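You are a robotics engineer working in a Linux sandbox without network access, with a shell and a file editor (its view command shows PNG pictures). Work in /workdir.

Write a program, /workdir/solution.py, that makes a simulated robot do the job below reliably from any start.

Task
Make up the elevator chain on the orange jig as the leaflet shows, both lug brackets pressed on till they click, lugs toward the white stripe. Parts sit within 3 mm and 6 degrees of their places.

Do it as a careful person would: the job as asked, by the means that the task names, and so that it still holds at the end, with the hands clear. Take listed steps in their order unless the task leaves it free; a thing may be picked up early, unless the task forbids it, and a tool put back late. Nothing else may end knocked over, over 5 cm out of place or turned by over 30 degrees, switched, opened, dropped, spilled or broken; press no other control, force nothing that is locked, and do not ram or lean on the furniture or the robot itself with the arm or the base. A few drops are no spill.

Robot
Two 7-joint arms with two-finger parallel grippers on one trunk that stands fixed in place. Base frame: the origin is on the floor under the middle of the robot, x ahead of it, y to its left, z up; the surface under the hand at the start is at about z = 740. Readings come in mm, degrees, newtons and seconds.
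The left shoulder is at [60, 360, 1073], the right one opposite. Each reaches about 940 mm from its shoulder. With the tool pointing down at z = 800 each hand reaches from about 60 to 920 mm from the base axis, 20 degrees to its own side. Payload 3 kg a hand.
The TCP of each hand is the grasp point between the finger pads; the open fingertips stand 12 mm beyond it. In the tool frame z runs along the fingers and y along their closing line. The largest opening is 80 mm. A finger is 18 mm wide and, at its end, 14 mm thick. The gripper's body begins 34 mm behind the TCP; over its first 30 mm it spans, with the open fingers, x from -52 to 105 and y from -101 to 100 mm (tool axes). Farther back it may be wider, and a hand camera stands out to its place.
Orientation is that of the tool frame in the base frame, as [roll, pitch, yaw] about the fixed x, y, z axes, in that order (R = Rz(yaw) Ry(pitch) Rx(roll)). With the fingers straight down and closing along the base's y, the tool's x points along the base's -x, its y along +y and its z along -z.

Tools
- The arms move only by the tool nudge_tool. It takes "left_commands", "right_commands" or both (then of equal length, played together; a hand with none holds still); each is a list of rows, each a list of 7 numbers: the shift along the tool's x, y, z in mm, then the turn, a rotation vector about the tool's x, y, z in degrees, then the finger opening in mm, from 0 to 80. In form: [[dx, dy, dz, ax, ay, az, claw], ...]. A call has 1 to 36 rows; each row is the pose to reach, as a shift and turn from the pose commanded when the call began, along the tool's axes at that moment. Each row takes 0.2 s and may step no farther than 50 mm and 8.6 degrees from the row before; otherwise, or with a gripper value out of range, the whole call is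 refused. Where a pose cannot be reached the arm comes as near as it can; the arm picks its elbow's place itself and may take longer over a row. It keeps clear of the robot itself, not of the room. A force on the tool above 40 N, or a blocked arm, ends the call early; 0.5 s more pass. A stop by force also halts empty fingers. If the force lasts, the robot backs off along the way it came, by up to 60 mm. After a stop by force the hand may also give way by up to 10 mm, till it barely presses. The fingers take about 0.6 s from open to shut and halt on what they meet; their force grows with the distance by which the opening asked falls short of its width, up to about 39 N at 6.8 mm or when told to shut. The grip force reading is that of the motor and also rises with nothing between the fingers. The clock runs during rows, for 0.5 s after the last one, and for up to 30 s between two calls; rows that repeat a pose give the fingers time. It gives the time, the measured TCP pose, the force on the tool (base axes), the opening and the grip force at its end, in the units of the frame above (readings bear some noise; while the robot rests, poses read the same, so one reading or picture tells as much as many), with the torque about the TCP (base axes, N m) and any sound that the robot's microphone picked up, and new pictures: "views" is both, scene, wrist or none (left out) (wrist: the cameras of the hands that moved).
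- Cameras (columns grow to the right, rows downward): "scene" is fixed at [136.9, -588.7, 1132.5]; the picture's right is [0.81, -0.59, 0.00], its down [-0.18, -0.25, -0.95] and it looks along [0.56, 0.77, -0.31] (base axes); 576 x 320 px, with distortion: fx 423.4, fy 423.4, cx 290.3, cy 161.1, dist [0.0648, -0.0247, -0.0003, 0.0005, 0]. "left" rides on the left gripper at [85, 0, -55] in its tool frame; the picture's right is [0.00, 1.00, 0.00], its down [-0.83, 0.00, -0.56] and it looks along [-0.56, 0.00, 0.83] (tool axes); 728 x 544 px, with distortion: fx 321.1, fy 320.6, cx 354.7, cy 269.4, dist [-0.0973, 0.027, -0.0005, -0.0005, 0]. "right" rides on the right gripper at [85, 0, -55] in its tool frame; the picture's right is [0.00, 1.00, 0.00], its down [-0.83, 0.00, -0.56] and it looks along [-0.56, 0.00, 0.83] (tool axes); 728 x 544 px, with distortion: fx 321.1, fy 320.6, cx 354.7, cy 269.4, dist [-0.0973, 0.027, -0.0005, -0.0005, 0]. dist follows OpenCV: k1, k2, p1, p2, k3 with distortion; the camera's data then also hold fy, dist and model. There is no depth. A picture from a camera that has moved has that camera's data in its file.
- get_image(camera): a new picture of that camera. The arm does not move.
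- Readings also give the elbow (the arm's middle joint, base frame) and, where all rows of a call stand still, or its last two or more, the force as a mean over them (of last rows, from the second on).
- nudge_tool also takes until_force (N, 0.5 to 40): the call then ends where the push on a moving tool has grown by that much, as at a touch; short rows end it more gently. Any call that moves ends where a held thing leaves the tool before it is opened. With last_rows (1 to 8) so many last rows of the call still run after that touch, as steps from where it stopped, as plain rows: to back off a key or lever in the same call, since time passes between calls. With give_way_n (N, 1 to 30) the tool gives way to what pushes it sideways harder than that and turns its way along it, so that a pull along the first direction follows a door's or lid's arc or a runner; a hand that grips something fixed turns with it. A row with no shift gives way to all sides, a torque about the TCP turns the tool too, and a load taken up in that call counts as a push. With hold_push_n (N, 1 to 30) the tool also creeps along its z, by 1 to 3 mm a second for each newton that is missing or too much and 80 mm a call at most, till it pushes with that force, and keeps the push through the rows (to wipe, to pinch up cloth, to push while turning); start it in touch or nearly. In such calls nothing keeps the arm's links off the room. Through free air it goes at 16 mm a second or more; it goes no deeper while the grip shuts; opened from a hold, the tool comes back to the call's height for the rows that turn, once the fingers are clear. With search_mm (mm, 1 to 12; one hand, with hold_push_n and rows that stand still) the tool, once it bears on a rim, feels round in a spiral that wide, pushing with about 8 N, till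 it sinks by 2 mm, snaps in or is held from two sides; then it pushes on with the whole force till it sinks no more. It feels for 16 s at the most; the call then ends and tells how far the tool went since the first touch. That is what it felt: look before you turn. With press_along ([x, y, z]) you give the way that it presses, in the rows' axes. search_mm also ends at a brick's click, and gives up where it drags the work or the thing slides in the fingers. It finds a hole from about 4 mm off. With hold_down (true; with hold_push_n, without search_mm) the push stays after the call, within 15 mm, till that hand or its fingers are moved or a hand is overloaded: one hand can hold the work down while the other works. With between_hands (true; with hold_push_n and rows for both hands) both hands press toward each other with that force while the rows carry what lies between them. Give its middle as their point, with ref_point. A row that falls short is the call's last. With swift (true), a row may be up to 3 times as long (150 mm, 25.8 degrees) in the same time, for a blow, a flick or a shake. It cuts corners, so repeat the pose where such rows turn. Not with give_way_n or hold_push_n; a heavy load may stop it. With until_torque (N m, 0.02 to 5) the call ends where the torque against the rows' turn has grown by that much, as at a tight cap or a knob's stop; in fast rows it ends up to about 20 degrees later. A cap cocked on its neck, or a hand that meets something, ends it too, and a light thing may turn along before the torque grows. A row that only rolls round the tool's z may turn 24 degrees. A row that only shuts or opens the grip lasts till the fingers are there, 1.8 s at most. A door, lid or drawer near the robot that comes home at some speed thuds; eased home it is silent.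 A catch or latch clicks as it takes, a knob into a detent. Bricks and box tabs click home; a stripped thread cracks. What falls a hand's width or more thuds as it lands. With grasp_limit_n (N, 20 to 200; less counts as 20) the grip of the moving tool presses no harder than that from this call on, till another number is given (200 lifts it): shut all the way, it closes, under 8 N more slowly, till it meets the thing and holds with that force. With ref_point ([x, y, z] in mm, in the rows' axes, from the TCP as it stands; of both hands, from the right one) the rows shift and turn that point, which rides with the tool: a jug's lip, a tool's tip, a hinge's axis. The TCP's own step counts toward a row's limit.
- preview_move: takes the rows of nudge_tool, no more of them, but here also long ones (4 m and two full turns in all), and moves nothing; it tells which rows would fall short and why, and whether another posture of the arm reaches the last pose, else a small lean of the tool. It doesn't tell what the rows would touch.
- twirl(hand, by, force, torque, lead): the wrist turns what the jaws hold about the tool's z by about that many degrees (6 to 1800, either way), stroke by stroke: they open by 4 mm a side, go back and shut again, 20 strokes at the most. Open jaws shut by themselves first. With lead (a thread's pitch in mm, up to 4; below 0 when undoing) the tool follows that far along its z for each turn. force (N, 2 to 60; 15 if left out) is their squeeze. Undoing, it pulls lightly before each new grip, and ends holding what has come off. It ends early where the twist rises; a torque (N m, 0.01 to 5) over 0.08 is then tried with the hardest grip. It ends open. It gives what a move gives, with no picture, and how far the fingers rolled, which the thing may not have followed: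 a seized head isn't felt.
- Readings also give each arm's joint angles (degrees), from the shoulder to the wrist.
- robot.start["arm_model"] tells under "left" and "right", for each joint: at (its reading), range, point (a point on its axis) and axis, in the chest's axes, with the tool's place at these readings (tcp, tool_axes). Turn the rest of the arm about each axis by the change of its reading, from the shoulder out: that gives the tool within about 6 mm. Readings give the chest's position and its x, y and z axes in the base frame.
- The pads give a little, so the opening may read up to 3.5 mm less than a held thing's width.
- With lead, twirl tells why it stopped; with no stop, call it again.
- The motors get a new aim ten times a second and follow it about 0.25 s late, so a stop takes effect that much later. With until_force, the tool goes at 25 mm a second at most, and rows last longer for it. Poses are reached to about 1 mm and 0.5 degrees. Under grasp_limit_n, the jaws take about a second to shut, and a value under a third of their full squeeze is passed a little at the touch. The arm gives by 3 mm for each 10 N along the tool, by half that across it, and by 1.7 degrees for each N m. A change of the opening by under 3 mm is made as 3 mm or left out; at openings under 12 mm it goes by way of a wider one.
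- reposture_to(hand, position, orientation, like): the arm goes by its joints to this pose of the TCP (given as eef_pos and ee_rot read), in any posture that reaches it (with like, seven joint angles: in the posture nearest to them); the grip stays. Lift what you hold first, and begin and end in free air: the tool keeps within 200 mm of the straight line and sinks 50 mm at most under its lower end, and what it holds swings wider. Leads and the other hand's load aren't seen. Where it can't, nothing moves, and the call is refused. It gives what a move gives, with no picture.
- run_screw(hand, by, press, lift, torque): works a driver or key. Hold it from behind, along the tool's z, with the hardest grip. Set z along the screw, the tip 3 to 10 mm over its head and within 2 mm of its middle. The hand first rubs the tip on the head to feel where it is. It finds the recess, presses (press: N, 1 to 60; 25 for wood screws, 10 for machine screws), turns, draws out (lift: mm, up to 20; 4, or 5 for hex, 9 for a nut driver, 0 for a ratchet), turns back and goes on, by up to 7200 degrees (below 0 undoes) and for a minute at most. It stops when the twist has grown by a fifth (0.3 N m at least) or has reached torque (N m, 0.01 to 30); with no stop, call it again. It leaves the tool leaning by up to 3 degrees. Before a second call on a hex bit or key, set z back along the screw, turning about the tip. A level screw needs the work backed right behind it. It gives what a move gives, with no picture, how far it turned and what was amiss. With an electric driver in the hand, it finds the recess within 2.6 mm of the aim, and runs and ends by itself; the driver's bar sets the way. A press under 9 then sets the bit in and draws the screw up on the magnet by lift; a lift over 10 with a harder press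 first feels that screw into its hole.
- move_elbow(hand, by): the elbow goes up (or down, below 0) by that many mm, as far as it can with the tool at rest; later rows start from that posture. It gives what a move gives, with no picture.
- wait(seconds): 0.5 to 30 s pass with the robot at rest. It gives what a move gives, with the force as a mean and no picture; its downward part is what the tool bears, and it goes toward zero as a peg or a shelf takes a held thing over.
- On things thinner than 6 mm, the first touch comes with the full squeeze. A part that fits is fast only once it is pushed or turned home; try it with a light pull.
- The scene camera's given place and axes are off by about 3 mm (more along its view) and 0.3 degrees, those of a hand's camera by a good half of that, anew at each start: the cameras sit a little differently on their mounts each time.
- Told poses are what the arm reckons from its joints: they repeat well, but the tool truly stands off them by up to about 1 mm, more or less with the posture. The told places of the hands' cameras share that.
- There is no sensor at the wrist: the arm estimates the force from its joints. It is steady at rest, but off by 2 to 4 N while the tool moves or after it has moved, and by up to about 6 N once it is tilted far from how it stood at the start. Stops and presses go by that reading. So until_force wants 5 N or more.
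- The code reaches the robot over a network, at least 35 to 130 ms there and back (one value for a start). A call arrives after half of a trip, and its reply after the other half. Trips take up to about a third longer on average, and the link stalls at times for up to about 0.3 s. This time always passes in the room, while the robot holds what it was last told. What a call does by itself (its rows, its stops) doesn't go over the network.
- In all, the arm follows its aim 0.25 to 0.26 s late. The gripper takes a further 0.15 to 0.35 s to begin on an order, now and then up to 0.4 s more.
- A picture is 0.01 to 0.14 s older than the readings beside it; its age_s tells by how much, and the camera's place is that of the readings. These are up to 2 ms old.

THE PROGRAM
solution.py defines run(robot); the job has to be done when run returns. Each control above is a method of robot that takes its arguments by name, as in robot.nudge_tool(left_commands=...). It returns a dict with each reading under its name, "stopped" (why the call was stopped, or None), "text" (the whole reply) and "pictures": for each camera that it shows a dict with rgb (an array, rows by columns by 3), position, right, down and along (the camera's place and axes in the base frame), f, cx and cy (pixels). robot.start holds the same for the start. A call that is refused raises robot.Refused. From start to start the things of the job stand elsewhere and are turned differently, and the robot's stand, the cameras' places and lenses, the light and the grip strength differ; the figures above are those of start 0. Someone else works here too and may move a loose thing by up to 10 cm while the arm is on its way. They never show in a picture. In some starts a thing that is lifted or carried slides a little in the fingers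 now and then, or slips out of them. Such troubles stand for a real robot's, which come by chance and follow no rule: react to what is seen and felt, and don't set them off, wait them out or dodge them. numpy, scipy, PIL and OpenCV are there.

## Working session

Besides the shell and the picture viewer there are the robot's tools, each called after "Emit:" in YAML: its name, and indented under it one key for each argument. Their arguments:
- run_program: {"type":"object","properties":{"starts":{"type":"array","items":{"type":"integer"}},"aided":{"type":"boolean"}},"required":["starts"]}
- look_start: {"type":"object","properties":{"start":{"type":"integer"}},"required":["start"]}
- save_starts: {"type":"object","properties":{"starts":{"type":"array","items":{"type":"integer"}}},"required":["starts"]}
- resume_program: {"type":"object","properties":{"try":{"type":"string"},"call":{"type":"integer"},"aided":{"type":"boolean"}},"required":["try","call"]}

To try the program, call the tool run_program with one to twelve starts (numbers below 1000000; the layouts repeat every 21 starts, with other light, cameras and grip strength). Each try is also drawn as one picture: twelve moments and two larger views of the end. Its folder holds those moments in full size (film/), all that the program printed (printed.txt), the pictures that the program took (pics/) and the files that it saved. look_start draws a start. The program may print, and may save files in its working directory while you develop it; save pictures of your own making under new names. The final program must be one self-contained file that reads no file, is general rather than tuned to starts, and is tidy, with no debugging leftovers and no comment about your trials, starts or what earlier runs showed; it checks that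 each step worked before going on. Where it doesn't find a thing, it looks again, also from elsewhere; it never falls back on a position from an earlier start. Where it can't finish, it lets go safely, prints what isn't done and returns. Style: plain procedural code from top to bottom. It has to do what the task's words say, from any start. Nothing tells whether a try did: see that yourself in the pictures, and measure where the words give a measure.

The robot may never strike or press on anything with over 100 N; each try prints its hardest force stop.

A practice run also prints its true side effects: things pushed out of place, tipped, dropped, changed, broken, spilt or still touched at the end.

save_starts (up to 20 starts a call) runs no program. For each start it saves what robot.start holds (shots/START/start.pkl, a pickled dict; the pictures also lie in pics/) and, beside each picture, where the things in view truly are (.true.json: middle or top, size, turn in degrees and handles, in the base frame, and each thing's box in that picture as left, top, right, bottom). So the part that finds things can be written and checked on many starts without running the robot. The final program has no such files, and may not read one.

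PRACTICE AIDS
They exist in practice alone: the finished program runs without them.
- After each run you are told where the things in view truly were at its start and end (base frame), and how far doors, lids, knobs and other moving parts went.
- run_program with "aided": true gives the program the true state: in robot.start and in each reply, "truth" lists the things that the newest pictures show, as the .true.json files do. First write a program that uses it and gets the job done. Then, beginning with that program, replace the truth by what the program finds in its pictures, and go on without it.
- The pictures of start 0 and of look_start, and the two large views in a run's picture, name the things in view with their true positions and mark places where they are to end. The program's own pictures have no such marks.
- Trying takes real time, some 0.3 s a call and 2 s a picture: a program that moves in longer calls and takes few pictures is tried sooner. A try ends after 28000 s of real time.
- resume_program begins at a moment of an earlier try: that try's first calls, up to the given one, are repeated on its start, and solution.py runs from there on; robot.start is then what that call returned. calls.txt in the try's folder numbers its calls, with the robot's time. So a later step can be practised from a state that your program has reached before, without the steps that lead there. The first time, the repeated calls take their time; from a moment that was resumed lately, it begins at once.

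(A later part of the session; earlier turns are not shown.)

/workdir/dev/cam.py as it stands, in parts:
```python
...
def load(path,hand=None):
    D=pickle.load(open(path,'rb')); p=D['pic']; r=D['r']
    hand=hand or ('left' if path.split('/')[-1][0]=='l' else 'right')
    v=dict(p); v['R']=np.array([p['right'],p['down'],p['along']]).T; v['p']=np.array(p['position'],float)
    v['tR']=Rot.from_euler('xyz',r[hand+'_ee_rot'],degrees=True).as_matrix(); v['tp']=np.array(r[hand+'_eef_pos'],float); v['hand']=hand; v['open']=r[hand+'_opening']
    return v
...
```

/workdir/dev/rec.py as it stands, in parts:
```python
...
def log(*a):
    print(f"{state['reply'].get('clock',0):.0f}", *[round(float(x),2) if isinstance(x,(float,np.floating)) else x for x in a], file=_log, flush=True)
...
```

```bash
cd /workdir; head -c 1500 runs/009_start9/calls.txt; echo; wc runs/009_start9/calls.txt; cat runs/009_start9/printed.txt | head; grep -n -E "leant|PLAN|stop " runs/009_start9/log.txt | grep -v touch | cut -c1-260 | sed "s/joints allow a turn about the tool's z of//" | head -50
```

```text
1 2.4 s nudge_tool
2 6.9 s nudge_tool
3 7.0 s get_image
4 9.5 s nudge_tool
5 9.6 s get_image
6 12.1 s nudge_tool
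7 12.1 s get_image
8 14.7 s nudge_tool
9 14.7 s get_image
10 17.2 s nudge_tool
11 17.3 s get_image
12 22.4 s nudge_tool
13 27.1 s nudge_tool
14 27.2 s get_image
15 29.6 s nudge_tool
16 29.7 s get_image
17 32.1 s nudge_tool
18 32.2 s get_image
19 34.7 s nudge_tool
20 34.8 s get_image
21 40.7 s nudge_tool
22 40.7 s get_image
23 44.0 s nudge_tool
24 44.1 s get_image
25 47.7 s nudge_tool
26 47.8 s get_image
27 52.2 s nudge_tool
28 52.3 s get_image
29 56.9 s nudge_tool
30 61.7 s nudge_tool
31 61.8 s get_image
32 65.0 s nudge_tool
33 65.2 s get_image
34 68.8 s nudge_tool
35 68.9 s get_image
36 73.4 s nudge_tool
37 73.4 s get_image
38 110.0 s nudge_tool
39 110.0 s get_image
40 112.5 s nudge_tool
41 112.6 s get_image
42 115.1 s nudge_tool
43 115.2 s get_image
44 117.6 s nudge_tool
45 117.7 s get_image
46 120.0 s nudge_tool
47 120.0 s get_image
48 124.9 s nudge_tool
49 130.0 s nudge_tool
50 130.0 s get_image
51 132.3 s nudge_tool
52 132.3 s get_image
53 134.8 s nudge_tool
54 134.9 s get_image
55 137.3 s nudge_tool
56 137.4 s get_image
57 171.7 s nudge_tool
58 176.2 s nudge_tool
59 176.2 s get_image
60 178.6 s nudge_tool
61 178.6 s get_image
62 181.1 s nudge_tool
63 181.2 s get_image
64 183.5 s nudge_tool
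65 183.6 s get_image
66 185.8 s nudge_tool
67 185.9 s get_image
68 190.8 s nudge_tool
69 195.6 s nudge_tool
70 195.7 s get_image
71 198.0 s nudge_tool
72 198.1 s get_image

 289 1156 6320 runs/009_start9/calls.txt
Not done: a bush link could not be put in its place
82:203 PLAN pin link [815.99 244.11 754.  ] y89.6 t0.0 -> [770.13   3.61 765.99] left 10 73.0 80.0 0.43 True
113:263 PLAN pin link [888.24 182.44 749.66] y55.9 t17.1 -> [620.12  -9.76 753.98] left 35 9.5 29.5 9.24 False
135:302 PLAN pin link [620.12  -9.76 753.98] y90.0 t0.0 -> [ 770.02 -123.39  766.  ] right 0 73.0 80.0 1.5 True
151:342 stop left None True [ 13.72 -12.1    4.82] [2.4, 1.0, 0.9]
154:344 stop left None True [116.54  86.6   31.43] [0.4, 1.6, -1.3]
156:349 TEXT left : [220.0, -110.0] // the left forearm leant on something, up to 244 N // hardest press of base, trunk or arm so far: 239 N // stops so far: 1 // stopped in row 11 (left hand): the arm was blocked (fore
157:349 stop left stopped in row 11 (left hand): the arm was blocked (forearm on something outside); the commanded pose is now the measured one False [-136.5 -184.1   28.8] [0.0, 2.1, 1.1]
167:362 PLAN pin link [ 630.22 -108.49  754.  ] y90.0 t0.0 -> [ 770.02 -123.39  766.  ] right 0 73.0 80.0 1.5 True
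168:390 TEXT left : [220.0, -100.0] // the left forearm leant on something, up to 248 N // hardest press of base, trunk or arm so far: 243 N // stops so far: 2 // stopped in row 4 (left hand): the arm was blocked (forea
169:390 stop left stopped in row 4 (left hand): the arm was blocked (forearm on something outside); the commanded pose is now the measured one False [-124.  -196.7   25.2] [1.9, 0.1, -1.5]
198:414 PLAN bush link [667.1  295.01 754.  ] y22.2 t0.0 -> [770.19  67.11 769.98] left 0 29.0 49.0 0.26 True
200:423 TEXT left : [200.0, -120.0] // the left forearm leant on something, up to 15 N // hardest press of base, trunk or arm so far: 243 N // stops so far: 3 // stopped in row 6 (left hand): the arm was blocked; the co
201:423 stop left stopped in row 6 (left hand): the arm was blocked; the commanded pose is now the measured one False [ -70.6    51.32 -136.4 ] [0.1, 1.1, 0.6]
202:424 TEXT the left forearm leant on something, up to 5 N // hardest press of base, trunk or arm so far: 243 N // stops so far: 3
204:426 TEXT left : [190.0, -130.0] // the left forearm leant on something, up to 22 N // hardest press of base, trunk or arm so far: 243 N // stops so far: 4 // stopped in row 5 (left hand): the arm was blocked (forear
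205:426 stop left stopped in row 5 (left hand): the arm was blocked (forearm on something outside); the commanded pose is now the measured one False [ -63.69   -0.13 -121.8 ] [3.5, 0.0, -1.0]
206:427 TEXT the left forearm leant on something, up to 4 N // hardest press of base, trunk or arm so far: 243 N // stops so far: 4
210:430 TEXT left : [180.0, -140.0] // the left forearm leant on something, up to 31 N // hardest press of base, trunk or arm so far: 243 N // stops so far: 5 // stopped in row 4 (left hand): the arm was blocked (forear
211:430 stop left stopped in row 4 (left hand): the arm was blocked (forearm on something outside); the commanded pose is now the measured one False [ -59.77   26.25 -157.64] [1.8, 0.7, -0.4]
212:432 TEXT left : [170.0, -150.0] // the left forearm leant on something, up to 39 N // hardest press of base, trunk or arm so far: 243 N // stops so far: 6 // stopped in row 4 (left hand): the arm was blocked (forear
213:432 stop left stopped in row 4 (left hand): the arm was blocked (forearm on something outside); the commanded pose is now the measured one False [-59.22  37.92  -0.6 ] [0.7, 2.3, -1.2]
214:433 TEXT left : [140.0, -180.0] // the left forearm leant on something, up to 29 N // hardest press of base, trunk or arm so far: 243 N // stops so far: 7 // stopped in row 5 (left hand): the arm was blocked (forear
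215:433 stop left stopped in row 5 (left hand): the arm was blocked (forearm on something outside); the commanded pose is now the measured one False [-40.36  27.87  -0.8 ] [1.8, 1.7, -1.1]
216:435 TEXT left : [140.0, -180.0] // the left forearm leant on something, up to 40 N // hardest press of base, trunk or arm so far: 243 N // stops so far: 8 // stopped in row 4 (left hand): the arm was blocked (forear
217:435 stop left stopped in row 4 (left hand): the arm was blocked (forearm on something outside); the commanded pose is now the measured one False [ -44.41   39.18 -152.3 ] [1.2, 2.7, 1.1]
220:438 TEXT left : [140.0, -180.0] // the left forearm leant on something, up to 40 N // hardest press of base, trunk or arm so far: 243 N // stops so far: 9 // stopped in row 4 (left hand): the arm was blocked (forear
221:438 stop left stopped in row 4 (left hand): the arm was blocked (forearm on something outside); the commanded pose is now the measured one False [-220.27  -22.3   -39.14] [0.5, -0.6, 2.1]
222:439 TEXT the left forearm leant on something, up to 15 N // hardest press of base, trunk or arm so far: 243 N // stops so far: 9
224:442 TEXT left : [150.0, -170.0] // the left forearm leant on something, up to 17 N // hardest press of base, trunk or arm so far: 243 N // stops so far: 9
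229:446 stop left None True [ 12.85 -12.7    3.44] [0.8, 0.0, -0.1]
233:449 stop left None True [115.93  86.3   31.37] [0.4, 1.1, 0.5]
236:453 TEXT left : [210.0, -110.0] // the left upper arm leant on something, up to 43 N // hardest press of base, trunk or arm so far: 243 N // stops so far: 10 // stopped in row 11 (left hand): the arm was blocked (up
237:453 stop left stopped in row 11 (left hand): the arm was blocked (upper arm on something outside); the commanded pose is now the measured one False [-140.1 -175.6   31. ] [-1.2, 0.3, -0.7]
247:466 PLAN bush link [667.16 295.03 754.  ] y22.1 t0.0 -> [770.19  67.11 769.98] left 0 15.0 35.0 2.0 True
249:490 TEXT left : [200.0, -120.0] // the left forearm leant on something, up to 15 N // hardest press of base, trunk or arm so far: 243 N // stops so far: 11 // stopped in row 5 (left hand): the arm was blocked; the c
250:490 stop left stopped in row 5 (left hand): the arm was blocked; the commanded pose is now the measured one False [ -81.5    12.55 -129.4 ] [1.7, -0.7, -1.6]
257:498 TEXT left : [110.0, -210.0] // the left forearm leant on something, up to 32 N // hardest press of base, trunk or arm so far: 243 N // stops so far: 12 // stopped in row 3 (left hand): the arm was blocked (forea
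258:498 stop left stopped in row 3 (left hand): the arm was blocked (forearm on something outside); the commanded pose is now the measured one False [ -0.7    7.07 -27.9 ] [0.7, 1.1, -0.8]
259:498 TEXT left : [110.0, -210.0] // the left forearm leant on something, up to 32 N // hardest press of base, trunk or arm so far: 243 N // stops so far: 13 // stopped in row 1 (left hand): the arm was blocked (forea
260:498 stop left stopped in row 1 (left hand): the arm was blocked (forearm on something outside); the commanded pose is now the measured one False [-4.16  5.84  1.3 ] [1.1, 1.4, 0.7]
261:500 TEXT left : [110.0, -210.0] // the left forearm leant on something, up to 40 N // hardest press of base, trunk or arm so far: 243 N // stops so far: 14 // stopped in row 1 (left hand): the arm was blocked (forea
262:500 stop left stopped in row 1 (left hand): the arm was blocked (forearm on something outside); the commanded pose is now the measured one False [-14.23  14.94   1.5 ] [0.5, 0.8, -0.2]
263:502 TEXT left : [110.0, -210.0] // the left forearm leant on something, up to 17 N // hardest press of base, trunk or arm so far: 243 N // stops so far: 14
265:504 TEXT left : [110.0, -210.0] // the left forearm leant on something, up to 28 N // hardest press of base, trunk or arm so far: 243 N // stops so far: 14
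267:504 TEXT left : [110.0, -210.0] // the left forearm leant on something, up to 39 N // hardest press of base, trunk or arm so far: 243 N // stops so far: 15 // stopped in row 2 (left hand): the arm was blocked (forea
268:504 stop left stopped in row 2 (left hand): the arm was blocked (forearm on something outside); the commanded pose is now the measured one False [219.66  22.91  69.97] [0.6, 1.3, 0.9]
269:506 TEXT the left forearm leant on something, up to 20 N // hardest press of base, trunk or arm so far: 243 N // stops so far: 15
271:507 TEXT left : [110.0, -210.0] // the left forearm leant on something, up to 37 N // hardest press of base, trunk or arm so far: 243 N // stops so far: 16 // stopped in row 2 (left hand): the arm was blocked (forea
272:507 stop left stopped in row 2 (left hand): the arm was blocked (forearm on something outside); the commanded pose is now the measured one False [217.5  -32.53  69.57] [0.8, 1.8, 0.8]
273:508 TEXT the left forearm leant on something, up to 26 N // hardest press of base, trunk or arm so far: 243 N // stops so far: 16
```

View /workdir/runs/009_start9/film.png

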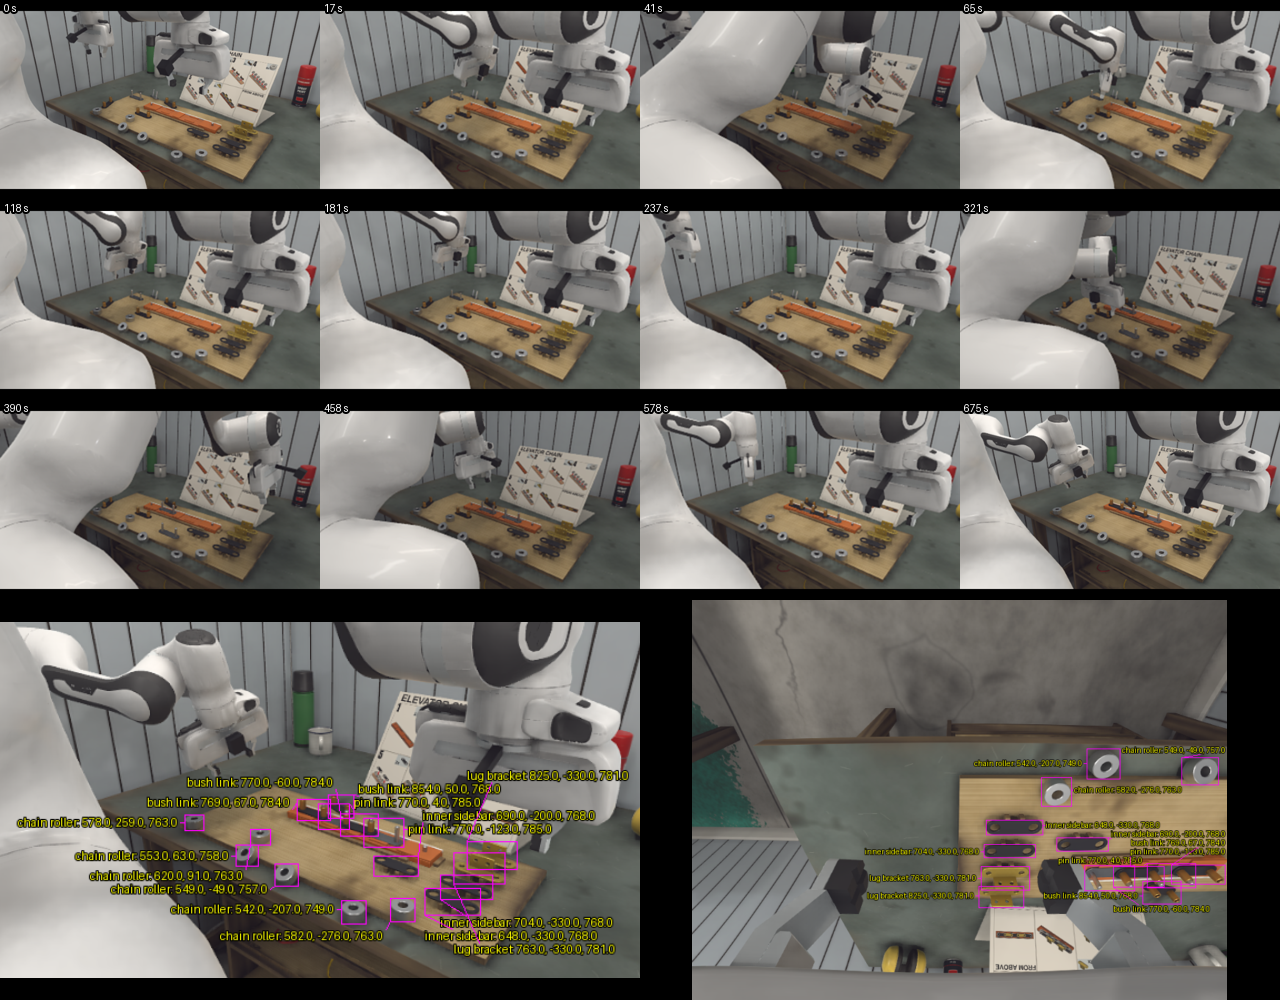

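```bash
cd /workdir; python3 -c "
import pickle,json
d=pickle.load(open('shots/9/start.pkl','rb'))
print(d.keys())
for h in ('left','right'):
    m=d['arm_model'][h]
    print(h, type(m))
    print(json.dumps(m)[:1800])
print(d['text'][-600:])
"; f(){ grep -v -E "^[0-9]+ (view|bearer|CHECK|TEXT|stop .* touch)" runs/009_start$1/log.txt | cut -c1-170; }; f 15 | awk '/PLAN sidebar/{f=1} f' | head -40; grep -h "out of reach" runs/009_start15/log.txt | grep TEXT | cut -c1-220 | head -4
```

```text
dict_keys(['stopped', 'text', 'clock', 'left_eef_pos', 'left_ee_rot', 'left_ft_force', 'left_wrist_torque', 'left_opening', 'left_finger_force', 'left_joint angles', 'left_elbow', 'right_eef_pos', 'right_ee_rot', 'right_ft_force', 'right_wrist_torque', 'right_opening', 'right_finger_force', 'right_joint angles', 'right_elbow', 'chest position', 'chest axes', 'pictures', 'arm_model'])
left <class 'dict'>
{"at": [9.05, 0.03, 5.95, 124.33, -0.05, 55.65, 15.0], "range": [[-164.0, 164.0], [-99.0, 99.0], [-164.0, 164.0], [6.0, 174.0], [-164.0, 164.0], [-33.0, 179.0], [-209.0, 119.0]], "point": [[60.0, 360.0, 0.0], [60.0, 360.0, 0.0], [60.2, 360.0, 316.0], [139.8, 338.6, 316.0], [491.0, 244.5, 167.4], [491.0, 244.5, 167.4], [576.0, 221.8, 60.3]], "axis": [[0.0, 0.0, -1.0], [0.1573, 0.9876, 0.0], [-0.0005, 0.0001, -1.0], [0.2588, 0.9659, -0.0001], [-0.7974, 0.2137, 0.5643], [0.2592, 0.9658, 0.0006], [0.0, -0.0006, 1.0]], "slides": [false, false, false, false, false, false, false], "tcp": [576.0, 221.8, -39.7], "tool_axes": [[-1.0, 0.0004, 0.0], [0.0004, 1.0, 0.0006], [0.0, 0.0006, -1.0]]}
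right <class 'dict'>
{"at": [6.12, -15.72, 5.82, 142.73, 1.94, 52.95, 10.55], "range": [[-164.0, 164.0], [-99.0, 99.0], [-164.0, 164.0], [6.0, 174.0], [-164.0, 164.0], [-33.0, 179.0], [-209.0, 119.0]], "point": [[60.0, -360.0, 0.0], [60.0, -360.0, 0.0], [-25.1, -369.1, 304.2], [52.5, -352.4, 326.4], [402.1, -284.5, 160.7], [402.1, -284.5, 160.7], [488.6, -268.4, 53.7]], "axis": [[0.0, 0.0, 1.0], [-0.1065, 0.9943, 0.0], [-0.2694, -0.0289, 0.9626], [-0.2031, 0.9788, -0.0275], [0.7844, 0.1458, -0.6028], [-0.1831, 0.9831, -0.0004], [-0.0004, -0.0005, -1.0]], "slides": [false, false, false, false, false, false, false], "tcp": [488.5, -268.5, -46.3], "tool_axes": [[-1.0, 0.0, 0.0004], [0.0, 1.0, -0.0005], [-0.0004, -0.0005, -1.0]]}
80.0]
left_ft_force: [0.0, 0.0, 0.0]
left_wrist_torque: [0.0, 0.0, 0.0]
left_opening: 80.1
left_finger_force: 0.1
left_joint angles: [9.0, 0.0, 5.9, 124.3, 0.0, 55.7, 15.0]
left_elbow: [140.1, 339.0, 1389.0]
right_eef_pos: [488.5, -268.7, 1026.6]
right_ee_rot: [-180.0, 0.0, -180.0]
right_ft_force: [0.0, 0.0, 0.0]
right_wrist_torque: [0.0, 0.0, 0.0]
right_opening: 80.1
right_finger_force: 0.0
right_joint angles: [6.1, -15.7, 5.8, 142.7, 1.9, 53.0, 10.6]
right_elbow: [52.0, -352.0, 1398.9]
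chest position: [-0.0, -0.0, 1073.0]
chest axes: [[1.0, -0.0004, 0.0], [0.0004, 1.0, 0.0], [0.0, 0.0, 1.0]]
561 PLAN sidebar [689.9    0.19 766.  ] y90.1 t0.0 -> [770.4  266.92 792.98] left 0 29.0 49.0 0.0 True
573 stop left None True [  1.61 -22.9   -0.1 ] [-0.8, -0.2, -0.5]
574 measure sidebar [689.41  -0.2  764.85] y89.9 t0.5 moved [-0.49 -0.39 -1.15] 0.66 397 TRUTH [690.0, 0.0, 768.0] y-90.0 t0 d[-0.59 -0.21 -1.15]
578 stop left None True [ 1.77 -0.52 -9.6 ] [-0.3, -2.5, 0.3]
578 down [ 1.77 -0.52 -9.6 ] stretch 642.77
591 stop left None True [ 13.01 -11.8    3.59] [-0.3, -2.0, -0.3]
593 stop left None True [114.89  85.1   29.85] [-0.1, -1.8, -1.1]
611 survey [('sid', 648, -130, 766, 0, 0.8), ('sid', 704, -130, 766, 0, 0.76), ('sid', 690, 0, 766, 0, 0.74), ('lug', 763, -130, 766, 0, 0.69), ('lug', 825, -130, 766, 0,
611 PLAN sidebar [689.76   0.46 766.  ] y90.2 t0.0 -> [770.4  266.92 792.98] left 0 29.0 49.0 3.0 True
636 stop left None True [ -0.47 -24.46  -0.  ] [-1.2, -0.2, 0.4]
637 measure sidebar [689.42  -0.47 764.85] y90.1 t1.2 moved [-0.34 -0.93 -1.15] 0.64 399 TRUTH [690.0, 0.0, 768.0] y-90.0 t0 d[-0.55 -0.48 -1.15]
642 stop left None True [ 1.78  0.26 -5.1 ] [1.3, -0.3, 0.2]
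642 down [ 1.78  0.26 -5.1 ] stretch 642.94
655 stop left None True [ 13.21 -12.8    3.64] [-1.1, -1.1, 0.1]
658 stop left None True [116.39  86.3   31.6 ] [-0.3, 0.1, -1.0]
675 survey [('sid', 648, -130, 766, 0, 0.81), ('sid', 704, -130, 766, 0, 0.77), ('sid', 690, 1, 766, 0, 0.76), ('lug', 825, -130, 766, 0, 0.68), ('lug', 763, -130, 766, 0
675 PLAN sidebar [689.75   0.78 766.  ] y90.2 t0.0 -> [770.4  266.92 792.98] left 0 29.0 49.0 6.0 True
700 stop left None True [  0.62 -23.55   0.1 ] [-1.6, 0.7, -1.3]
701 measure sidebar [689.48  -0.29 764.78] y90.1 t1.1 moved [-0.27 -1.07 -1.22] 0.64 398 TRUTH [690.0, 0.0, 768.0] y-90.0 t0 d[-0.48 -0.3  -1.22]
706 stop left None True [  0.39  -0.98 -13.2 ] [0.5, 0.7, -1.0]
706 down [  0.39  -0.98 -13.2 ] stretch 642.83
573 TEXT left hand out of reach, approached as far as the arm can: row 3 (row 3: joint 1 at its end (1 is at the shoulder); short by 23.0 mm and 0.0 degrees) // left joints allow a turn about the tool's z of: [170.0, -14
578 TEXT left hand out of reach, approached as far as the arm can: row 2 (row 2: joint 1, 2 at its end (1 is at the shoulder); short by 6.0 mm and 0.0 degrees) // left joints allow a turn about the tool's z of: [180.0, -
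591 TEXT left hand out of reach, approached as far as the arm can: row 7 (row 7: joint 1 at its end (1 is at the shoulder); short by 18.0 mm and 0.0 degrees) // left joints allow a turn about the tool's z of: [160.0, -16
593 TEXT left hand out of reach, approached as far as the arm can: row 2 (row 2: joint 1 at its end (1 is at the shoulder); short by 7.0 mm and 0.0 degrees) // left joints allow a turn about the tool's z of: [160.0, -160
```

```bash
cd /workdir; f(){ grep -v -E "^[0-9]+ (view|bearer|CHECK|TEXT|stop .* touch)" runs/$1/log.txt | cut -c1-170; }; for s in 009_start3 009_start10 009_start15 008_start2 008_start19; do echo "== $s"; f $s | grep -B6 -A6 "left the tool" | cut -c1-150; done; echo; echo "== 8";  f 009_start8 | awk '$1>=381 && $1<=457'; echo "== 11"; f 009_start11 | awk '$1>=280 && $1<=353'
```

```text
== 009_start3
169 measure pin link [769.07 -24.09 765.76] y89.3 t0.7 moved [ 0.15 -0.42 -0.24] 0.71 217 TRUTH [770.0, -24.0, 785.0] y-91.0 t0 d[-1.17 -0.1  -0.34]
169 seated? True 0.77
169 PLAN bush link [717.65 407.51 749.69] y0.1 t35.7 -> [769.83 166.93 770.02] left -10 15.0 35.0 2.99 True
177 measure bush link [717.6  406.23 748.6 ] y-0.2 t37.6 moved [-0.06 -1.28 -1.09] 0.67 512 TRUTH [718.0, 415.0, 760.0] y180.0 t37 d[-0.34 -0.64 -0.82
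183 down [-0.5  -0.08 -0.  ] stretch 642.76
184 grip 14.5 39.3 [2.1, 1.8, 1.4]
187 stop left stopped in row 14 (left hand): the held thing left the tool; the commanded pose is now the measured one False [  41.47 -133.39   11.43] 
188 LOST bush link [755.5 299.4 840. ] 0.0
188 LOST bush link [755.5 299.4 840. ] 0.0
188 LOST bush link [755.5 299.4 840. ] 0.0
221 survey [('bus', 874, 377, 754, 0, 0.77), ('bus', 741, 342, 754, 0, 0.77), ('bus', 658, 149, 754, 0, 0.73), ('rol', 560, -111, 751, 35, 0.78), ('ro
221 PLAN bush link [873.8  376.52 754.  ] y164.9 t0.0 -> [769.83 166.93 770.02] left 10 15.0 35.0 2.32 True
252 measure bush link [873.17 376.2  754.39] y164.8 t0.1 moved [-0.63 -0.32  0.39] 0.72 507 TRUTH [874.0, 376.0, 768.0] y165.0 t0 d[-0.82  0.18 -0.26]
== 009_start10
595 measure sidebar [ 771.1  -137.48  792.76] y89.4 t0.7 moved [-0.06  1.   -0.3 ] 0.69 152 TRUTH [771.0, -137.0, 795.0] y-91.0 t0 d[ 0.08 -0.5  -0.24
595 seated? True 0.99
595 PLAN lug bracket [ 825.26 -280.96  766.  ] y-90.0 t0.0 -> [620.26  -0.5  754.06] right 5 4.0 24.0 1.98 False
601 measure lug bracket [ 824.94 -281.23  765.78] y-90.0 t0.5 moved [-0.32 -0.27 -0.22] 0.58 461 TRUTH [825.0, -280.0, 781.0] y-90.0 t0 d[-0.1  -1.35 
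606 down [-0.63  0.19 -0.21] stretch 696.76
608 grip 3.8 35.8 [-1.6, 0.1, 0.6]
611 stop right stopped in row 14 (right hand): the held thing left the tool; the commanded pose is now the measured one False [ 31.41 -23.84 -30.92] [
612 LOST lug bracket [656.3 -34.  825.8] 0.0
612 LOST lug bracket [656.3 -34.  825.8] 0.0
651 survey [('lug', 763, -281, 766, 0, 0.68), ('lug', 674, -74, 754, 0, 0.68)]
651 PLAN lug bracket [673.73 -74.4  754.  ] y-91.1 t0.0 -> [770.27  52.97 797.06] left 5 44.0 64.0 3.25 True
674 measure lug bracket [673.68 -73.67 754.43] y-91.4 t0.6 moved [-0.04  0.73  0.43] 0.58 465 TRUTH [674.0, -74.0, 769.0] y-91.0 t0 d[-0.35  0.47  0.1
678 down [-0.19 -0.18  0.16] stretch 666.14
== 009_start15
452 measure roller [768.85  43.93 774.36] y130.5 t1.1 moved [-0.45 -0.53  0.35] 0.68 120 TRUTH [768.0, 44.0, 783.0] y123.0 t0 d[0.71 0.01 0.36]
452 seated? True 0.51
452 PLAN roller [571.9  -60.03 754.  ] y0.5 t0.0 -> [769.99 -18.83 774.01] right 10 39.7 59.7 0.32 True
467 measure roller [571.76 -60.17 754.21] y-2.4 t0.9 moved [-0.14 -0.13  0.21] 0.72 274 TRUTH [572.0, -60.0, 763.0] y-60.0 t0 d[-0.35 -0.07  0.21]
472 down [-0.27  0.13 -0.48] stretch 499.7
474 grip 39.4 41.9 [0.4, -0.3, -0.7]
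475 stop right stopped in row 5 (right hand): the held thing left the tool; the commanded pose is now the measured one False [169.85 137.74 -11.97] [-
476 LOST roller [571.5 -60.8 821.4] 0.0
476 LOST roller [571.5 -60.8 821.4] 0.0
476 LOST roller [571.5 -60.8 821.4] 0.0
515 survey [('rol', 573, -58, 754, 0, 0.76), ('sid', 648, -130, 766, 0, 0.78), ('sid', 690, 0, 766, 0, 0.77), ('sid', 704, -130, 766, 0, 0.76), ('lug'
515 PLAN roller [572.6  -57.75 754.  ] y0.4 t0.0 -> [769.99 -18.83 774.01] right 10 39.7 59.7 0.32 True
541 measure roller [572.61 -57.86 754.26] y-4.2 t0.9 moved [ 0.01 -0.1   0.26] 0.73 273 TRUTH [573.0, -58.0, 763.0] y-61.0 t0 d[-0.52  0.22  0.26]
== 008_start2
== 008_start19

== 8
381 measure roller [771.31 147.46 774.54] y-162.7 t0.8 moved [0.95 0.34 0.58] 0.77 122 TRUTH [771.0, 148.0, 783.0] y142.0 t0 d[ 0.42 -0.48  0.54]
381 seated? True 0.98
381 PLAN roller [864.74  43.68 754.  ] y-0.2 t0.0 -> [769.85  84.87 773.95] left -30 39.7 59.7 5.08 True
400 measure roller [864.56  42.77 753.54] y-3.2 t1.3 moved [-0.18 -0.91 -0.46] 0.73 269 TRUTH [865.0, 44.0, 763.0] y-84.0 t0 d[-0.31 -1.4  -0.47]
405 down [-0.85  0.49  0.31] stretch 705.36
407 grip 38.1 39.8 [0.2, 1.0, -0.7]
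414 in hand [-0.44 -0.33  0.36] [-0.05  0.96 -0.  ] 0.76 232
420 lowered roller 0.63 [ 0.11 -0.11  0.63] [2.2, 0.8, 2.1] stretch 634.05
424 measure roller [769.19  82.7  770.84] y44.8 t2.9 moved [-1.29 -1.36 -3.11] 0.93 73 TRUTH [771.0, 84.0, 783.0] y-39.0 t0 d[-1.63 -0.89 -3.17]
424 seated? True 3.11
457 survey [('rol', 840, -135, 754, 0, 0.78), ('rol', 562, -174, 752, 40, 0.73), ('rol', 561, 18, 752, 39, 0.7), ('rol', 552, -264, 748, 25, 0.67), ('sid', 648, -280, 766
== 11
280 measure roller [771.24 298.14 773.86] y117.1 t1.3 moved [ 0.96 -0.48 -0.19] 0.77 109 TRUTH [771.0, 299.0, 783.0] y-75.0 t0 d[ 0.03 -0.82 -0.14]
280 seated? True 0.92
280 PLAN roller [544.1  283.96 740.  ] y0.2 t0.0 -> [770.39 234.51 774.05] left 0 39.7 59.7 0.0 True
291 measure roller [544.3  284.78 740.44] y-1.3 t1.0 moved [0.21 0.82 0.44] 0.79 280 TRUTH [544.0, 285.0, 749.0] y50.0 t0 d[ 0.15 -0.26  0.44]
295 down [ 0.17 -0.04 -0.4 ] stretch 417.62
296 grip 38.6 33.5 [-0.2, 1.0, 0.2]
305 in hand [ 1.23 -0.77  0.55] [-0.04 -1.38 -0.  ] 0.69 222
310 lowered roller 21.48 [-0.26 -0.07 21.48] [0.6, 1.4, -0.4] stretch 634.99
316 push 8 {'search_mm': 3} [768.  235.5 787. ] [0.7, 0.5, -1.0] [-0.77, 0.76, 5.07]
317 left 0.28
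321 measure roller [767.78 235.03 774.06] y-160.9 t1.3 moved [-3.57 -0.39  0.01] 0.83 102 TRUTH [769.0, 235.0, 783.0] y-120.0 t0 d[-1.04  0.12  0.06]
321 seated? True 3.53
353 survey [('rol', 839, -219, 754, 0, 0.77), ('rol', 880, 120, 752, 34, 0.76), ('rol', 563, 104, 752, 40, 0.69), ('rol', 621, 28, 754, 0, 0.69), ('sid', 648, -131, 766, 
```

```bash
cd /workdir; for s in 0 1 3 4 5 8 9 10 11 12 13 15; do echo "== $s: $(grep 'in hand' runs/009_start$s/log.txt | python3 -c "
import sys,re
import numpy as np
out=[]
for l in sys.stdin:
    a=re.findall(r'\[(.*?)\]',l); p=np.array(a[0].split(),float); r=np.array(a[1].split(),float); q=l.split()[-2]
    if abs(p).max()>1.8 or abs(r).max()>3 or float(q)<.5: out.append(l.strip())
print(' | '.join(out))")"; grep -E " measure " runs/009_start$s/log.txt | awk '{for(i=1;i<=NF;i++) if($i=="TRUTH"){q=$(i-2)}; if(q<0.5) print "    ",$0}' | cut -c1-170; done
```

```text
== 0: 418 in hand [-2.43  0.17  1.43] [ 0.09  0.33 -0.  ] 0.69 238
== 1: 
== 3: 
== 4: 
     678 measure bush link [802.13 253.93 769.87] y12.1 t1.4 moved [ 0.64 -1.07  0.32] 0.37 457 TRUTH [771.0, 216.0, 784.0] y-90.0 t0 d[31.32 38.2  -0.79]
== 5: 
     168 measure bush link [607.79 315.17 751.38] y14.9 t2.7 moved [-3.79  2.2  -2.62] 0.09 533 TRUTH [656.0, 245.0, 768.0] y21.0 t0 d[-47.76  69.73  -3.29]
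== 8: 
== 9: 
     323 measure pin link [618.52 -10.91 755.95] y90.4 t0.7 moved [-1.6  -1.15  1.97] 0.15 433 TRUTH [630.0, -109.0, 773.0] y90.0 t0 d[-11.61  98.29   1.84]
== 10: 685 in hand [-0.06  0.19  0.71] [ 3.42 -0.6  -0.72] 0.55 378
== 11: 206 in hand [ 0.19 -0.83  0.28] [-5.63  0.18  0.04] 0.7 290
== 12: 
== 13: 
     278 measure bush link [688.85 182.9  756.48] y90.5 t0.4 moved [-0.98  3.38  2.48] 0.14 473 TRUTH [649.0, 117.0, 768.0] y-89.0 t0 d[39.81 65.83  1.83]
== 15: 
```

```bash
cd /workdir; f(){ grep -v -E "^[0-9]+ (view|bearer|CHECK|stop .* touch)" runs/$1/log.txt | awk '/TEXT/{ if($0~/snap/) print $1,"SNAP"; next} 1' | cut -c1-150; }; for s in 0 3 10 12; do echo "== $s"; f 009_start$s | awk '/PLAN lug/{f=1} f' | grep -v -E "down|grip|seated\?|survey|LOST|in hand" | sed 's/TRUTH/T/' ; done
```

```text
== 0
545 PLAN lug bracket [ 762.99 -180.37  766.  ] y-90.1 t0.0 -> [620.25  -0.2  754.02] right 0 4.0 24.0 0.0 False
551 measure lug bracket [ 762.83 -180.74  765.76] y-90.1 t0.6 moved [-0.15 -0.37 -0.24] 0.61 432 T [763.0, -180.0, 781.0] y-90.0 t0 d[-0.22 -0.88 
563 board 0.25
564 PLAN lug bracket [620.25  -0.2  754.02] y-90.0 t0.0 -> [770.34 153.21 797.04] left 0 4.0 24.0 0.0 True
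578 measure lug bracket [620.83  -0.98 753.22] y-90.5 t0.7 moved [ 0.58 -0.77 -0.8 ] 0.59 456 T [621.0, -1.0, 769.0] y-91.0 t0 d[-0.18  0.2  -1.03
593 lowered lug bracket 1.93 [ 0.05 -0.45  1.93] [-0.3, -1.3, -0.5] stretch 668.1
598 SNAP
598 push 30 {} [784.8 154.3 816.1] [-10.8, 3.2, 28.1] [-10.07, 2.86, 26.04]
598 left 0.43 clicks 0
603 measure lug bracket [771.15 153.36 797.21] y-90.0 t0.9 moved [ 0.53 -0.27  0.17] 0.62 203 T [771.0, 153.0, 813.0] y-90.0 t0 d[ 0.02  0.56 -1.0
614 push 30 {} [768.  153.8 813.9] [-11.7, 1.9, 30.4] [-12.88, 2.8, 28.4]
614 pressed 0 0.96 0.86 clicks 0
622 push 30 {} [768.  165.1 813.8] [-14.0, 3.0, 30.8] [-12.25, 3.15, 27.76]
622 pressed -11 0.96 0.76 clicks 0
630 push 30 {} [767.7 141.5 814. ] [-11.9, 2.4, 30.1] [-10.87, 2.21, 27.45]
630 pressed 11 1.06 0.96 clicks 0
630 PLAN lug bracket [ 824.95 -180.44  766.  ] y-90.1 t0.0 -> [770.27  26.21 797.02] right 15 44.0 64.0 4.31 True
642 measure lug bracket [ 824.71 -180.53  766.22] y-89.4 t1.3 moved [-0.24 -0.09  0.22] 0.6 462 T [825.0, -180.0, 781.0] y-90.0 t0 d[-0.57 -0.71 -
658 lowered lug bracket 6.48 [-0.59  0.57  6.48] [1.6, -0.3, 0.0] stretch 689.52
665 push 8 {'search_mm': 3} [781.9  24.9 822.7] [0.8, 1.7, 1.6] [-0.66, 0.03, 6.73]
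666 left 2.28
670 SNAP
670 push 30 {} [784.6  25.7 820.4] [-4.2, -2.0, 28.4] [-5.45, -2.33, 26.39]
670 left 0.28 clicks 0
675 measure lug bracket [770.29  25.32 798.17] y-88.4 t0.4 moved [-0.78 -0.83  1.15] 0.63 189 T [771.0, 25.0, 813.0] y-88.0 t0 d[-0.83  0.32 -0.08
692 push 30 {} [766.3  25.  815.1] [-11.3, 5.1, 30.4] [-10.37, 4.63, 27.34]
692 pressed 0 0.8 0.7 clicks 0
700 push 30 {} [767.6  37.1 814.3] [-10.3, 5.3, 30.2] [-9.27, 4.83, 27.26]
700 pressed -11 0.84 0.54 clicks 0
708 push 30 {} [765.4  15.2 815. ] [-13.8, 6.3, 29.7] [-12.63, 6.24, 27.35]
708 pressed 11 0.9 0.6 clicks 0
== 3
725 PLAN lug bracket [ 763.08 -230.23  766.  ] y-90.0 t0.0 -> [620.03  -0.25 754.  ] right 0 4.0 24.0 0.09 False
731 measure lug bracket [ 763.19 -230.16  765.12] y-90.0 t0.6 moved [ 0.11  0.07 -0.88] 0.58 457 T [763.0, -230.0, 781.0] y-90.0 t0 d[ 0.22 -0.32 
744 board 0.2
745 PLAN lug bracket [620.03  -0.25 754.  ] y-89.9 t0.0 -> [769.9  103.43 797.01] left 0 4.0 24.0 0.09 True
759 measure lug bracket [620.29   0.94 753.76] y-89.9 t0.6 moved [ 0.26  1.19 -0.24] 0.63 432 T [620.0, 1.0, 769.0] y-90.0 t0 d[ 0.19  0.04 -0.49]
774 lowered lug bracket 2.12 [-0.06 -0.34  2.12] [0.6, 2.1, 1.2] stretch 680.62
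779 SNAP
779 push 30 {} [783.4 103.9 815.7] [-7.9, 3.8, 29.2] [-7.8, 4.11, 26.44]
779 left 0.52 clicks 0
784 measure lug bracket [770.57 103.97 797.33] y-90.3 t0.5 moved [ 1.46 -0.39  0.31] 0.7 181 T [771.0, 104.0, 813.0] y-90.0 t0 d[-0.46  0.08 -0.92
796 push 30 {} [766.  104.1 813.3] [-13.1, 4.7, 29.9] [-12.68, 4.64, 28.02]
796 pressed 0 0.49 0.29 clicks 0
804 push 30 {} [766.9 114.9 813.4] [-13.2, 8.4, 30.4] [-12.51, 8.09, 28.06]
804 pressed -11 0.49 0.39 clicks 0
812 push 30 {} [766.3  93.8 813.2] [-11.3, 6.6, 29.9] [-10.85, 6.43, 27.97]
812 pressed 11 0.39 0.19 clicks 0
812 PLAN lug bracket [ 824.99 -230.36  766.  ] y-90.1 t0.0 -> [770.06 -23.57 797.  ] right 15 4.0 24.0 2.88 True
824 measure lug bracket [ 825.08 -229.94  765.22] y-90.2 t0.6 moved [ 0.09  0.42 -0.78] 0.59 461 T [825.0, -230.0, 781.0] y-90.0 t0 d[ 0.16 -0.07 
839 lowered lug bracket 2.85 [ 0.77 -0.16  2.85] [-1.2, 0.2, 0.9] stretch 692.81
843 SNAP
843 push 30 {} [784.9 -24.  817.3] [-8.4, -3.8, 29.8] [-7.98, -3.4, 25.99]
843 left 1.35 clicks 0
847 measure lug bracket [771.62 -23.25 797.36] y-90.0 t0.7 moved [1.39 0.39 0.36] 0.72 170 T [771.0, -23.0, 813.0] y-90.0 t0 d[ 0.5  -0.39 -0.89]
859 push 30 {} [765.9 -23.6 815.3] [-13.0, -6.5, 29.6] [-12.54, -6.26, 28.2]
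859 pressed 0 1.12 0.92 clicks 0
867 push 30 {} [764.8 -12.8 815.3] [-13.5, -7.4, 30.5] [-12.4, -6.82, 27.41]
867 pressed -11 1.12 0.92 clicks 0
874 push 30 {} [766.6 -34.6 814.3] [-14.5, -7.5, 30.5] [-13.55, -6.91, 27.64]
874 pressed 11 0.86 0.56 clicks 0
== 10
595 PLAN lug bracket [ 825.26 -280.96  766.  ] y-90.0 t0.0 -> [620.26  -0.5  754.06] right 5 4.0 24.0 1.98 False
601 measure lug bracket [ 824.94 -281.23  765.78] y-90.0 t0.5 moved [-0.32 -0.27 -0.22] 0.58 461 T [825.0, -280.0, 781.0] y-90.0 t0 d[-0.1  -1.35 
611 stop right stopped in row 14 (right hand): the held thing left the tool; the commanded pose is now the measured one False [ 31.41 -23.84 -30.92] [
651 PLAN lug bracket [673.73 -74.4  754.  ] y-91.1 t0.0 -> [770.27  52.97 797.06] left 5 44.0 64.0 3.25 True
674 measure lug bracket [673.68 -73.67 754.43] y-91.4 t0.6 moved [-0.04  0.73  0.43] 0.58 465 T [674.0, -74.0, 769.0] y-91.0 t0 d[-0.35  0.47  0.1
690 lowered lug bracket 3.72 [ 0.41 -0.33  3.72] [-0.7, 2.2, 3.5] stretch 696.05
694 SNAP
694 push 30 {} [787.   53.  818.9] [-6.9, 6.9, 28.8] [-6.75, 6.45, 26.12]
694 left 0.82 clicks 0
699 measure lug bracket [771.08  52.7  799.42] y-89.9 t0.6 moved [ 0.17 -0.23  2.36] 0.63 192 T [771.0, 53.0, 814.0] y-90.0 t0 d[-0.06 -0.3   0.17
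708 SNAP
708 push 30 {} [767.3  52.7 814.2] [-13.3, 7.0, 30.0] [-12.38, 6.59, 27.28]
708 pressed 0 2.2 0.4 clicks 0
716 push 30 {} [766.5  63.9 814.6] [-11.9, 8.6, 29.1] [-11.48, 8.36, 27.79]
716 pressed -11 0.8 0.8 clicks 0
724 push 30 {} [767.   42.2 814.5] [-14.1, 8.2, 30.6] [-12.72, 7.6, 27.7]
724 pressed 11 0.8 0.7 clicks 0
724 PLAN lug bracket [ 763.18 -281.01  766.  ] y-90.1 t0.0 -> [770.24 -74.03 797.06] right 5 4.0 24.0 0.36 True
736 measure lug bracket [ 762.95 -281.73  766.49] y-90.2 t0.3 moved [-0.23 -0.72  0.49] 0.61 455 T [763.0, -280.0, 781.0] y-90.0 t0 d[-0.11 -1.78 
750 lowered lug bracket 2.42 [ 0.33 -0.14  2.42] [1.5, 1.2, -1.2] stretch 686.73
754 SNAP
754 push 30 {} [785.6 -75.2 816. ] [-11.0, -5.5, 28.6] [-9.82, -4.99, 25.96]
754 left 0.72 clicks 0
759 measure lug bracket [771.9  -74.89 797.88] y-90.2 t0.6 moved [0.14 0.18 0.82] 0.69 173 T [772.0, -74.0, 813.0] y-90.0 t0 d[-0.1  -1.04 -0.37]
771 push 30 {} [767.7 -74.5 814.4] [-12.5, -5.1, 29.9] [-11.8, -4.87, 27.62]
771 pressed 0 0.8 0.6 clicks 0
778 push 30 {} [768.  -63.9 814.3] [-13.0, -6.4, 30.8] [-11.22, -6.01, 27.52]
778 pressed -11 0.7 0.5 clicks 0
786 push 30 {} [768.8 -86.6 813.7] [-15.4, -4.6, 30.6] [-14.13, -4.12, 27.75]
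786 pressed 11 0.74 0.64 clicks 0
== 12
669 PLAN lug bracket [ 824.97 -230.31  766.  ] y-90.1 t0.0 -> [620.3    0.11 754.02] right 5 4.0 24.0 1.88 False
675 measure lug bracket [ 824.7  -230.69  765.98] y-90.3 t0.4 moved [-0.28 -0.38 -0.02] 0.55 464 T [825.0, -230.0, 781.0] y-90.0 t0 d[-0.32 -0.79 
688 board 0.22
689 PLAN lug bracket [620.3    0.11 754.02] y-90.1 t0.0 -> [770.48 103.35 797.03] left 0 4.0 24.0 0.1 True
702 measure lug bracket [621.82   1.07 753.66] y-90.1 t0.8 moved [ 1.51  0.97 -0.35] 0.64 457 T [621.0, 1.0, 769.0] y-90.0 t0 d[ 0.68  0.22 -0.59]
718 lowered lug bracket 1.76 [-0.15  0.05  1.76] [-0.1, -0.8, 0.7] stretch 683.03
722 SNAP
722 push 30 {} [784.5 103.8 815.1] [-6.9, 1.9, 28.7] [-6.61, 1.98, 26.34]
722 left 0.06 clicks 0
727 measure lug bracket [771.36 103.8  797.05] y-90.3 t1.1 moved [0.67 0.04 0.02] 0.75 199 T [771.0, 103.0, 813.0] y-90.0 t0 d[ 0.23  1.05 -1.2 ]
739 push 30 {} [768.  102.8 814. ] [-12.0, 1.3, 30.8] [-10.7, 2.13, 27.82]
739 pressed 0 1.17 0.97 clicks 0
747 push 30 {} [767.6 114.4 813.9] [-13.0, 2.9, 30.6] [-11.95, 2.58, 27.69]
747 pressed -11 1.07 0.87 clicks 0
755 push 30 {} [768.1  92.4 813.9] [-12.7, 1.9, 31.1] [-11.58, 1.81, 27.82]
755 pressed 11 1.07 0.87 clicks 0
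755 PLAN lug bracket [ 763.08 -230.32  766.  ] y-89.9 t0.0 -> [770.26 -23.65 797.04] right 10 4.0 24.0 1.55 True
766 measure lug bracket [ 762.95 -231.14  766.47] y-90.3 t0.1 moved [-0.13 -0.82  0.47] 0.53 450 T [763.0, -230.0, 781.0] y-90.0 t0 d[-0.07 -1.15 
782 lowered lug bracket 2.24 [0.19 0.39 2.24] [-2.7, -1.3, 1.0] stretch 698.19
786 SNAP
786 push 30 {} [785.  -24.8 816.1] [-13.2, -7.0, 29.6] [-12.27, -7.17, 25.93]
786 left 0.54 clicks 0
790 measure lug bracket [771.79 -24.15 798.43] y-90.5 t0.6 moved [0.79 0.04 1.39] 0.56 177 T [772.0, -23.0, 813.0] y-90.0 t0 d[-0.36 -1.17  0.18]
802 push 30 {} [765.8 -23.6 815. ] [-10.9, -6.6, 30.3] [-10.19, -6.23, 28.57]
802 pressed 0 0.78 0.58 clicks 0
810 push 30 {} [766.2 -13.2 814.8] [-13.5, -7.1, 30.4] [-12.39, -6.58, 27.52]
810 pressed -11 0.68 0.38 clicks 0
818 push 30 {} [767.1 -35.  814.3] [-12.4, -6.9, 30.3] [-11.5, -6.47, 27.57]
818 pressed 11 0.73 0.53 clicks 0
```

```bash
cd /workdir; cat > dev/stats.py <<'E'
import sys,glob,re
import numpy as np
rows={}
for d in sys.argv[1:]:
  for f in sorted(glob.glob(f'/workdir/runs/{d}_start*/log.txt')):
    plan=None
    for l in open(f):
        w=l.split()
        if len(w)<2: continue
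        if w[1]=='PLAN': plan=dict(kind=l.split('PLAN ')[1].split(' [')[0],hand=w[-6],lean=w[-5],width=w[-4],n=0,t=w[0])
        if w[1]=='lowered' and plan and plan['n']==0:
            plan['n']=1; left=float(re.search(r'lowered \D+?(-?[\d.]+) ',l).group(1))
            rows.setdefault((plan['kind'],plan['width']),[]).append((left,f.split('/')[-2][4:]+'@'+w[0],plan['lean']))
for k,v in sorted(rows.items()):
    lim=5 if k[0].startswith('lug') else 2
    print(k,len(v),'ok lefts',np.round(np.percentile([a[0] for a in v if a[0]<lim],[0,50,100]),1),'blocked',[a for a in v if a[0]>=lim])
E
python3 dev/stats.py 008 009; grep -B4 -A3 "passed its limit" runs/009_start3/log.txt | grep -v TEXT | cut -c1-330; grep "^282" runs/009_start5/log.txt | cut -c1-400
```

```text
('bush link', '15.0') 19 ok lefts [-0.5  0.5  1.2] blocked [(20.16, 'start11@210', '30'), (9.34, 'start5@254', '10'), (13.08, 'start5@405', '10'), (11.95, 'start8@333', '20')]
('bush link', '29.0') 16 ok lefts [-0.2  0.4  1. ] blocked [(39.21, 'start1@291', '0'), (5.85, 'start1@561', '0')]
('bush link -4', "'cost':") 2 ok lefts [0.3 0.4 0.6] blocked []
('bush link 0', "'cost':") 2 ok lefts [0.4 0.5 0.5] blocked []
('bush link 4', "'cost':") 2 ok lefts [0.7 1.1 1.4] blocked []
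('lug bracket', '4.0') 6 ok lefts [1.8 2.2 2.8] blocked []
('lug bracket', '44.0') 2 ok lefts [3.7 3.7 3.7] blocked [(6.48, 'start0@658', '15')]
('lug bracket -2', "'cost':") 1 ok lefts [2.2 2.2 2.2] blocked []
('lug bracket 2', "'cost':") 1 ok lefts [3.2 3.2 3.2] blocked []
('pin link', '73.0') 19 ok lefts [0.1 0.4 0.8] blocked [(3.5, 'start10@184', '-35'), (4.23, 'start15@152', '5')]
('pin link', '9.5') 5 ok lefts [0.2 0.3 0.5] blocked [(3.16, 'start8@186', '15')]
('pin link -2', "'cost':") 2 ok lefts [0.4 0.5 0.6] blocked []
('pin link 2', "'cost':") 2 ok lefts [0.2 0.3 0.3] blocked []
('roller', '39.7') 45 ok lefts [-0.2  0.4  1.4] blocked [(21.48, 'start11@310', '0'), (20.53, 'start11@569', '15'), (19.96, 'start11@847', '0'), (36.98, 'start13@535', '5'), (36.7, 'start13@688', '5'), (38.8, 'start13@850', '5'), (22.06, 'start15@278', '10'), (21.66, 'start3@503', '-10'), (20.34, 'start8@652', '15'), (19.25, 'start8@948', '0')]
('roller -1', "'cost':") 2 ok lefts [0.6 0.7 0.8] blocked []
('roller -3', "'cost':") 2 ok lefts [0.3 0.5 0.7] blocked []
('roller -5', "'cost':") 2 ok lefts [0.4 0.5 0.5] blocked []
('roller 1', "'cost':") 2 ok lefts [0.5 0.7 0.9] blocked []
('roller 3', "'cost':") 2 ok lefts [0.3 0.3 0.4] blocked []
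('roller 5', "'cost':") 2 ok lefts [0.4 0.5 0.5] blocked []
('sidebar', '29.0') 12 ok lefts [-0.2  0.3  0.5] blocked []
394 stop left stopped in row 2 (left hand): the force on the tool passed its limit at 42 N (the readings are from after the stop); the commanded pose is now the measured one False [  1.83   3.24 -16.  ] [0.8, -0.9, 3.3]
394 down [  1.83   3.24 -16.  ] stretch 499.91
282 TEXT left joints allow a turn about the tool's z of: [270.0, -120.0] // stops so far: 1, the hardest at 40 N // stopped in row 1 (left hand): the force on the tool passed its limit at 40 N (the readings are from after the stop); the commanded pose is now the measured one
282 stop left stopped in row 1 (left hand): the force on the tool passed its limit at 40 N (the readings are from after the stop); the commanded pose is now the measured one False [-0.01  0.02 -0.35] [0.0, 0.8, 0.2]
282 grip 32.3 0.1 [0.0, 0.8, 0.2]Traceback (most recent call last):
  File "/workdir/dev/stats.py", line 16, in <module>
    print(k,len(v),'ok lefts',np.round(np.percentile([a[0] for a in v if a[0]<lim],[0,50,100]),1),'blocked',[a for a in v if a[0]>=lim])
                                       ~~~~~~~~~~~~~^^^^^^^^^^^^^^^^^^^^^^^^^^^^^^^^^^^^^^^^^^
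    return _quantile_unchecked(
        a, q, axis, out, overwrite_input, method, keepdims, weights)
    return _ureduce(a,
                    func=_quantile_ureduce_func,
    ...<5 lines>...
                    overwrite_input=overwrite_input,
                    method=method)
    r = func(a, **kwargs)
    result = _quantile(arr,
                       quantiles=q,
    ...<2 lines>...
                       out=out,
                       weights=wgt)
    slices_having_nans = np.isnan(arr[-1, ...])
                                  ~~~^^^^^^^^^
IndexError: index -1 is out of bounds for axis 0 with size 0
```

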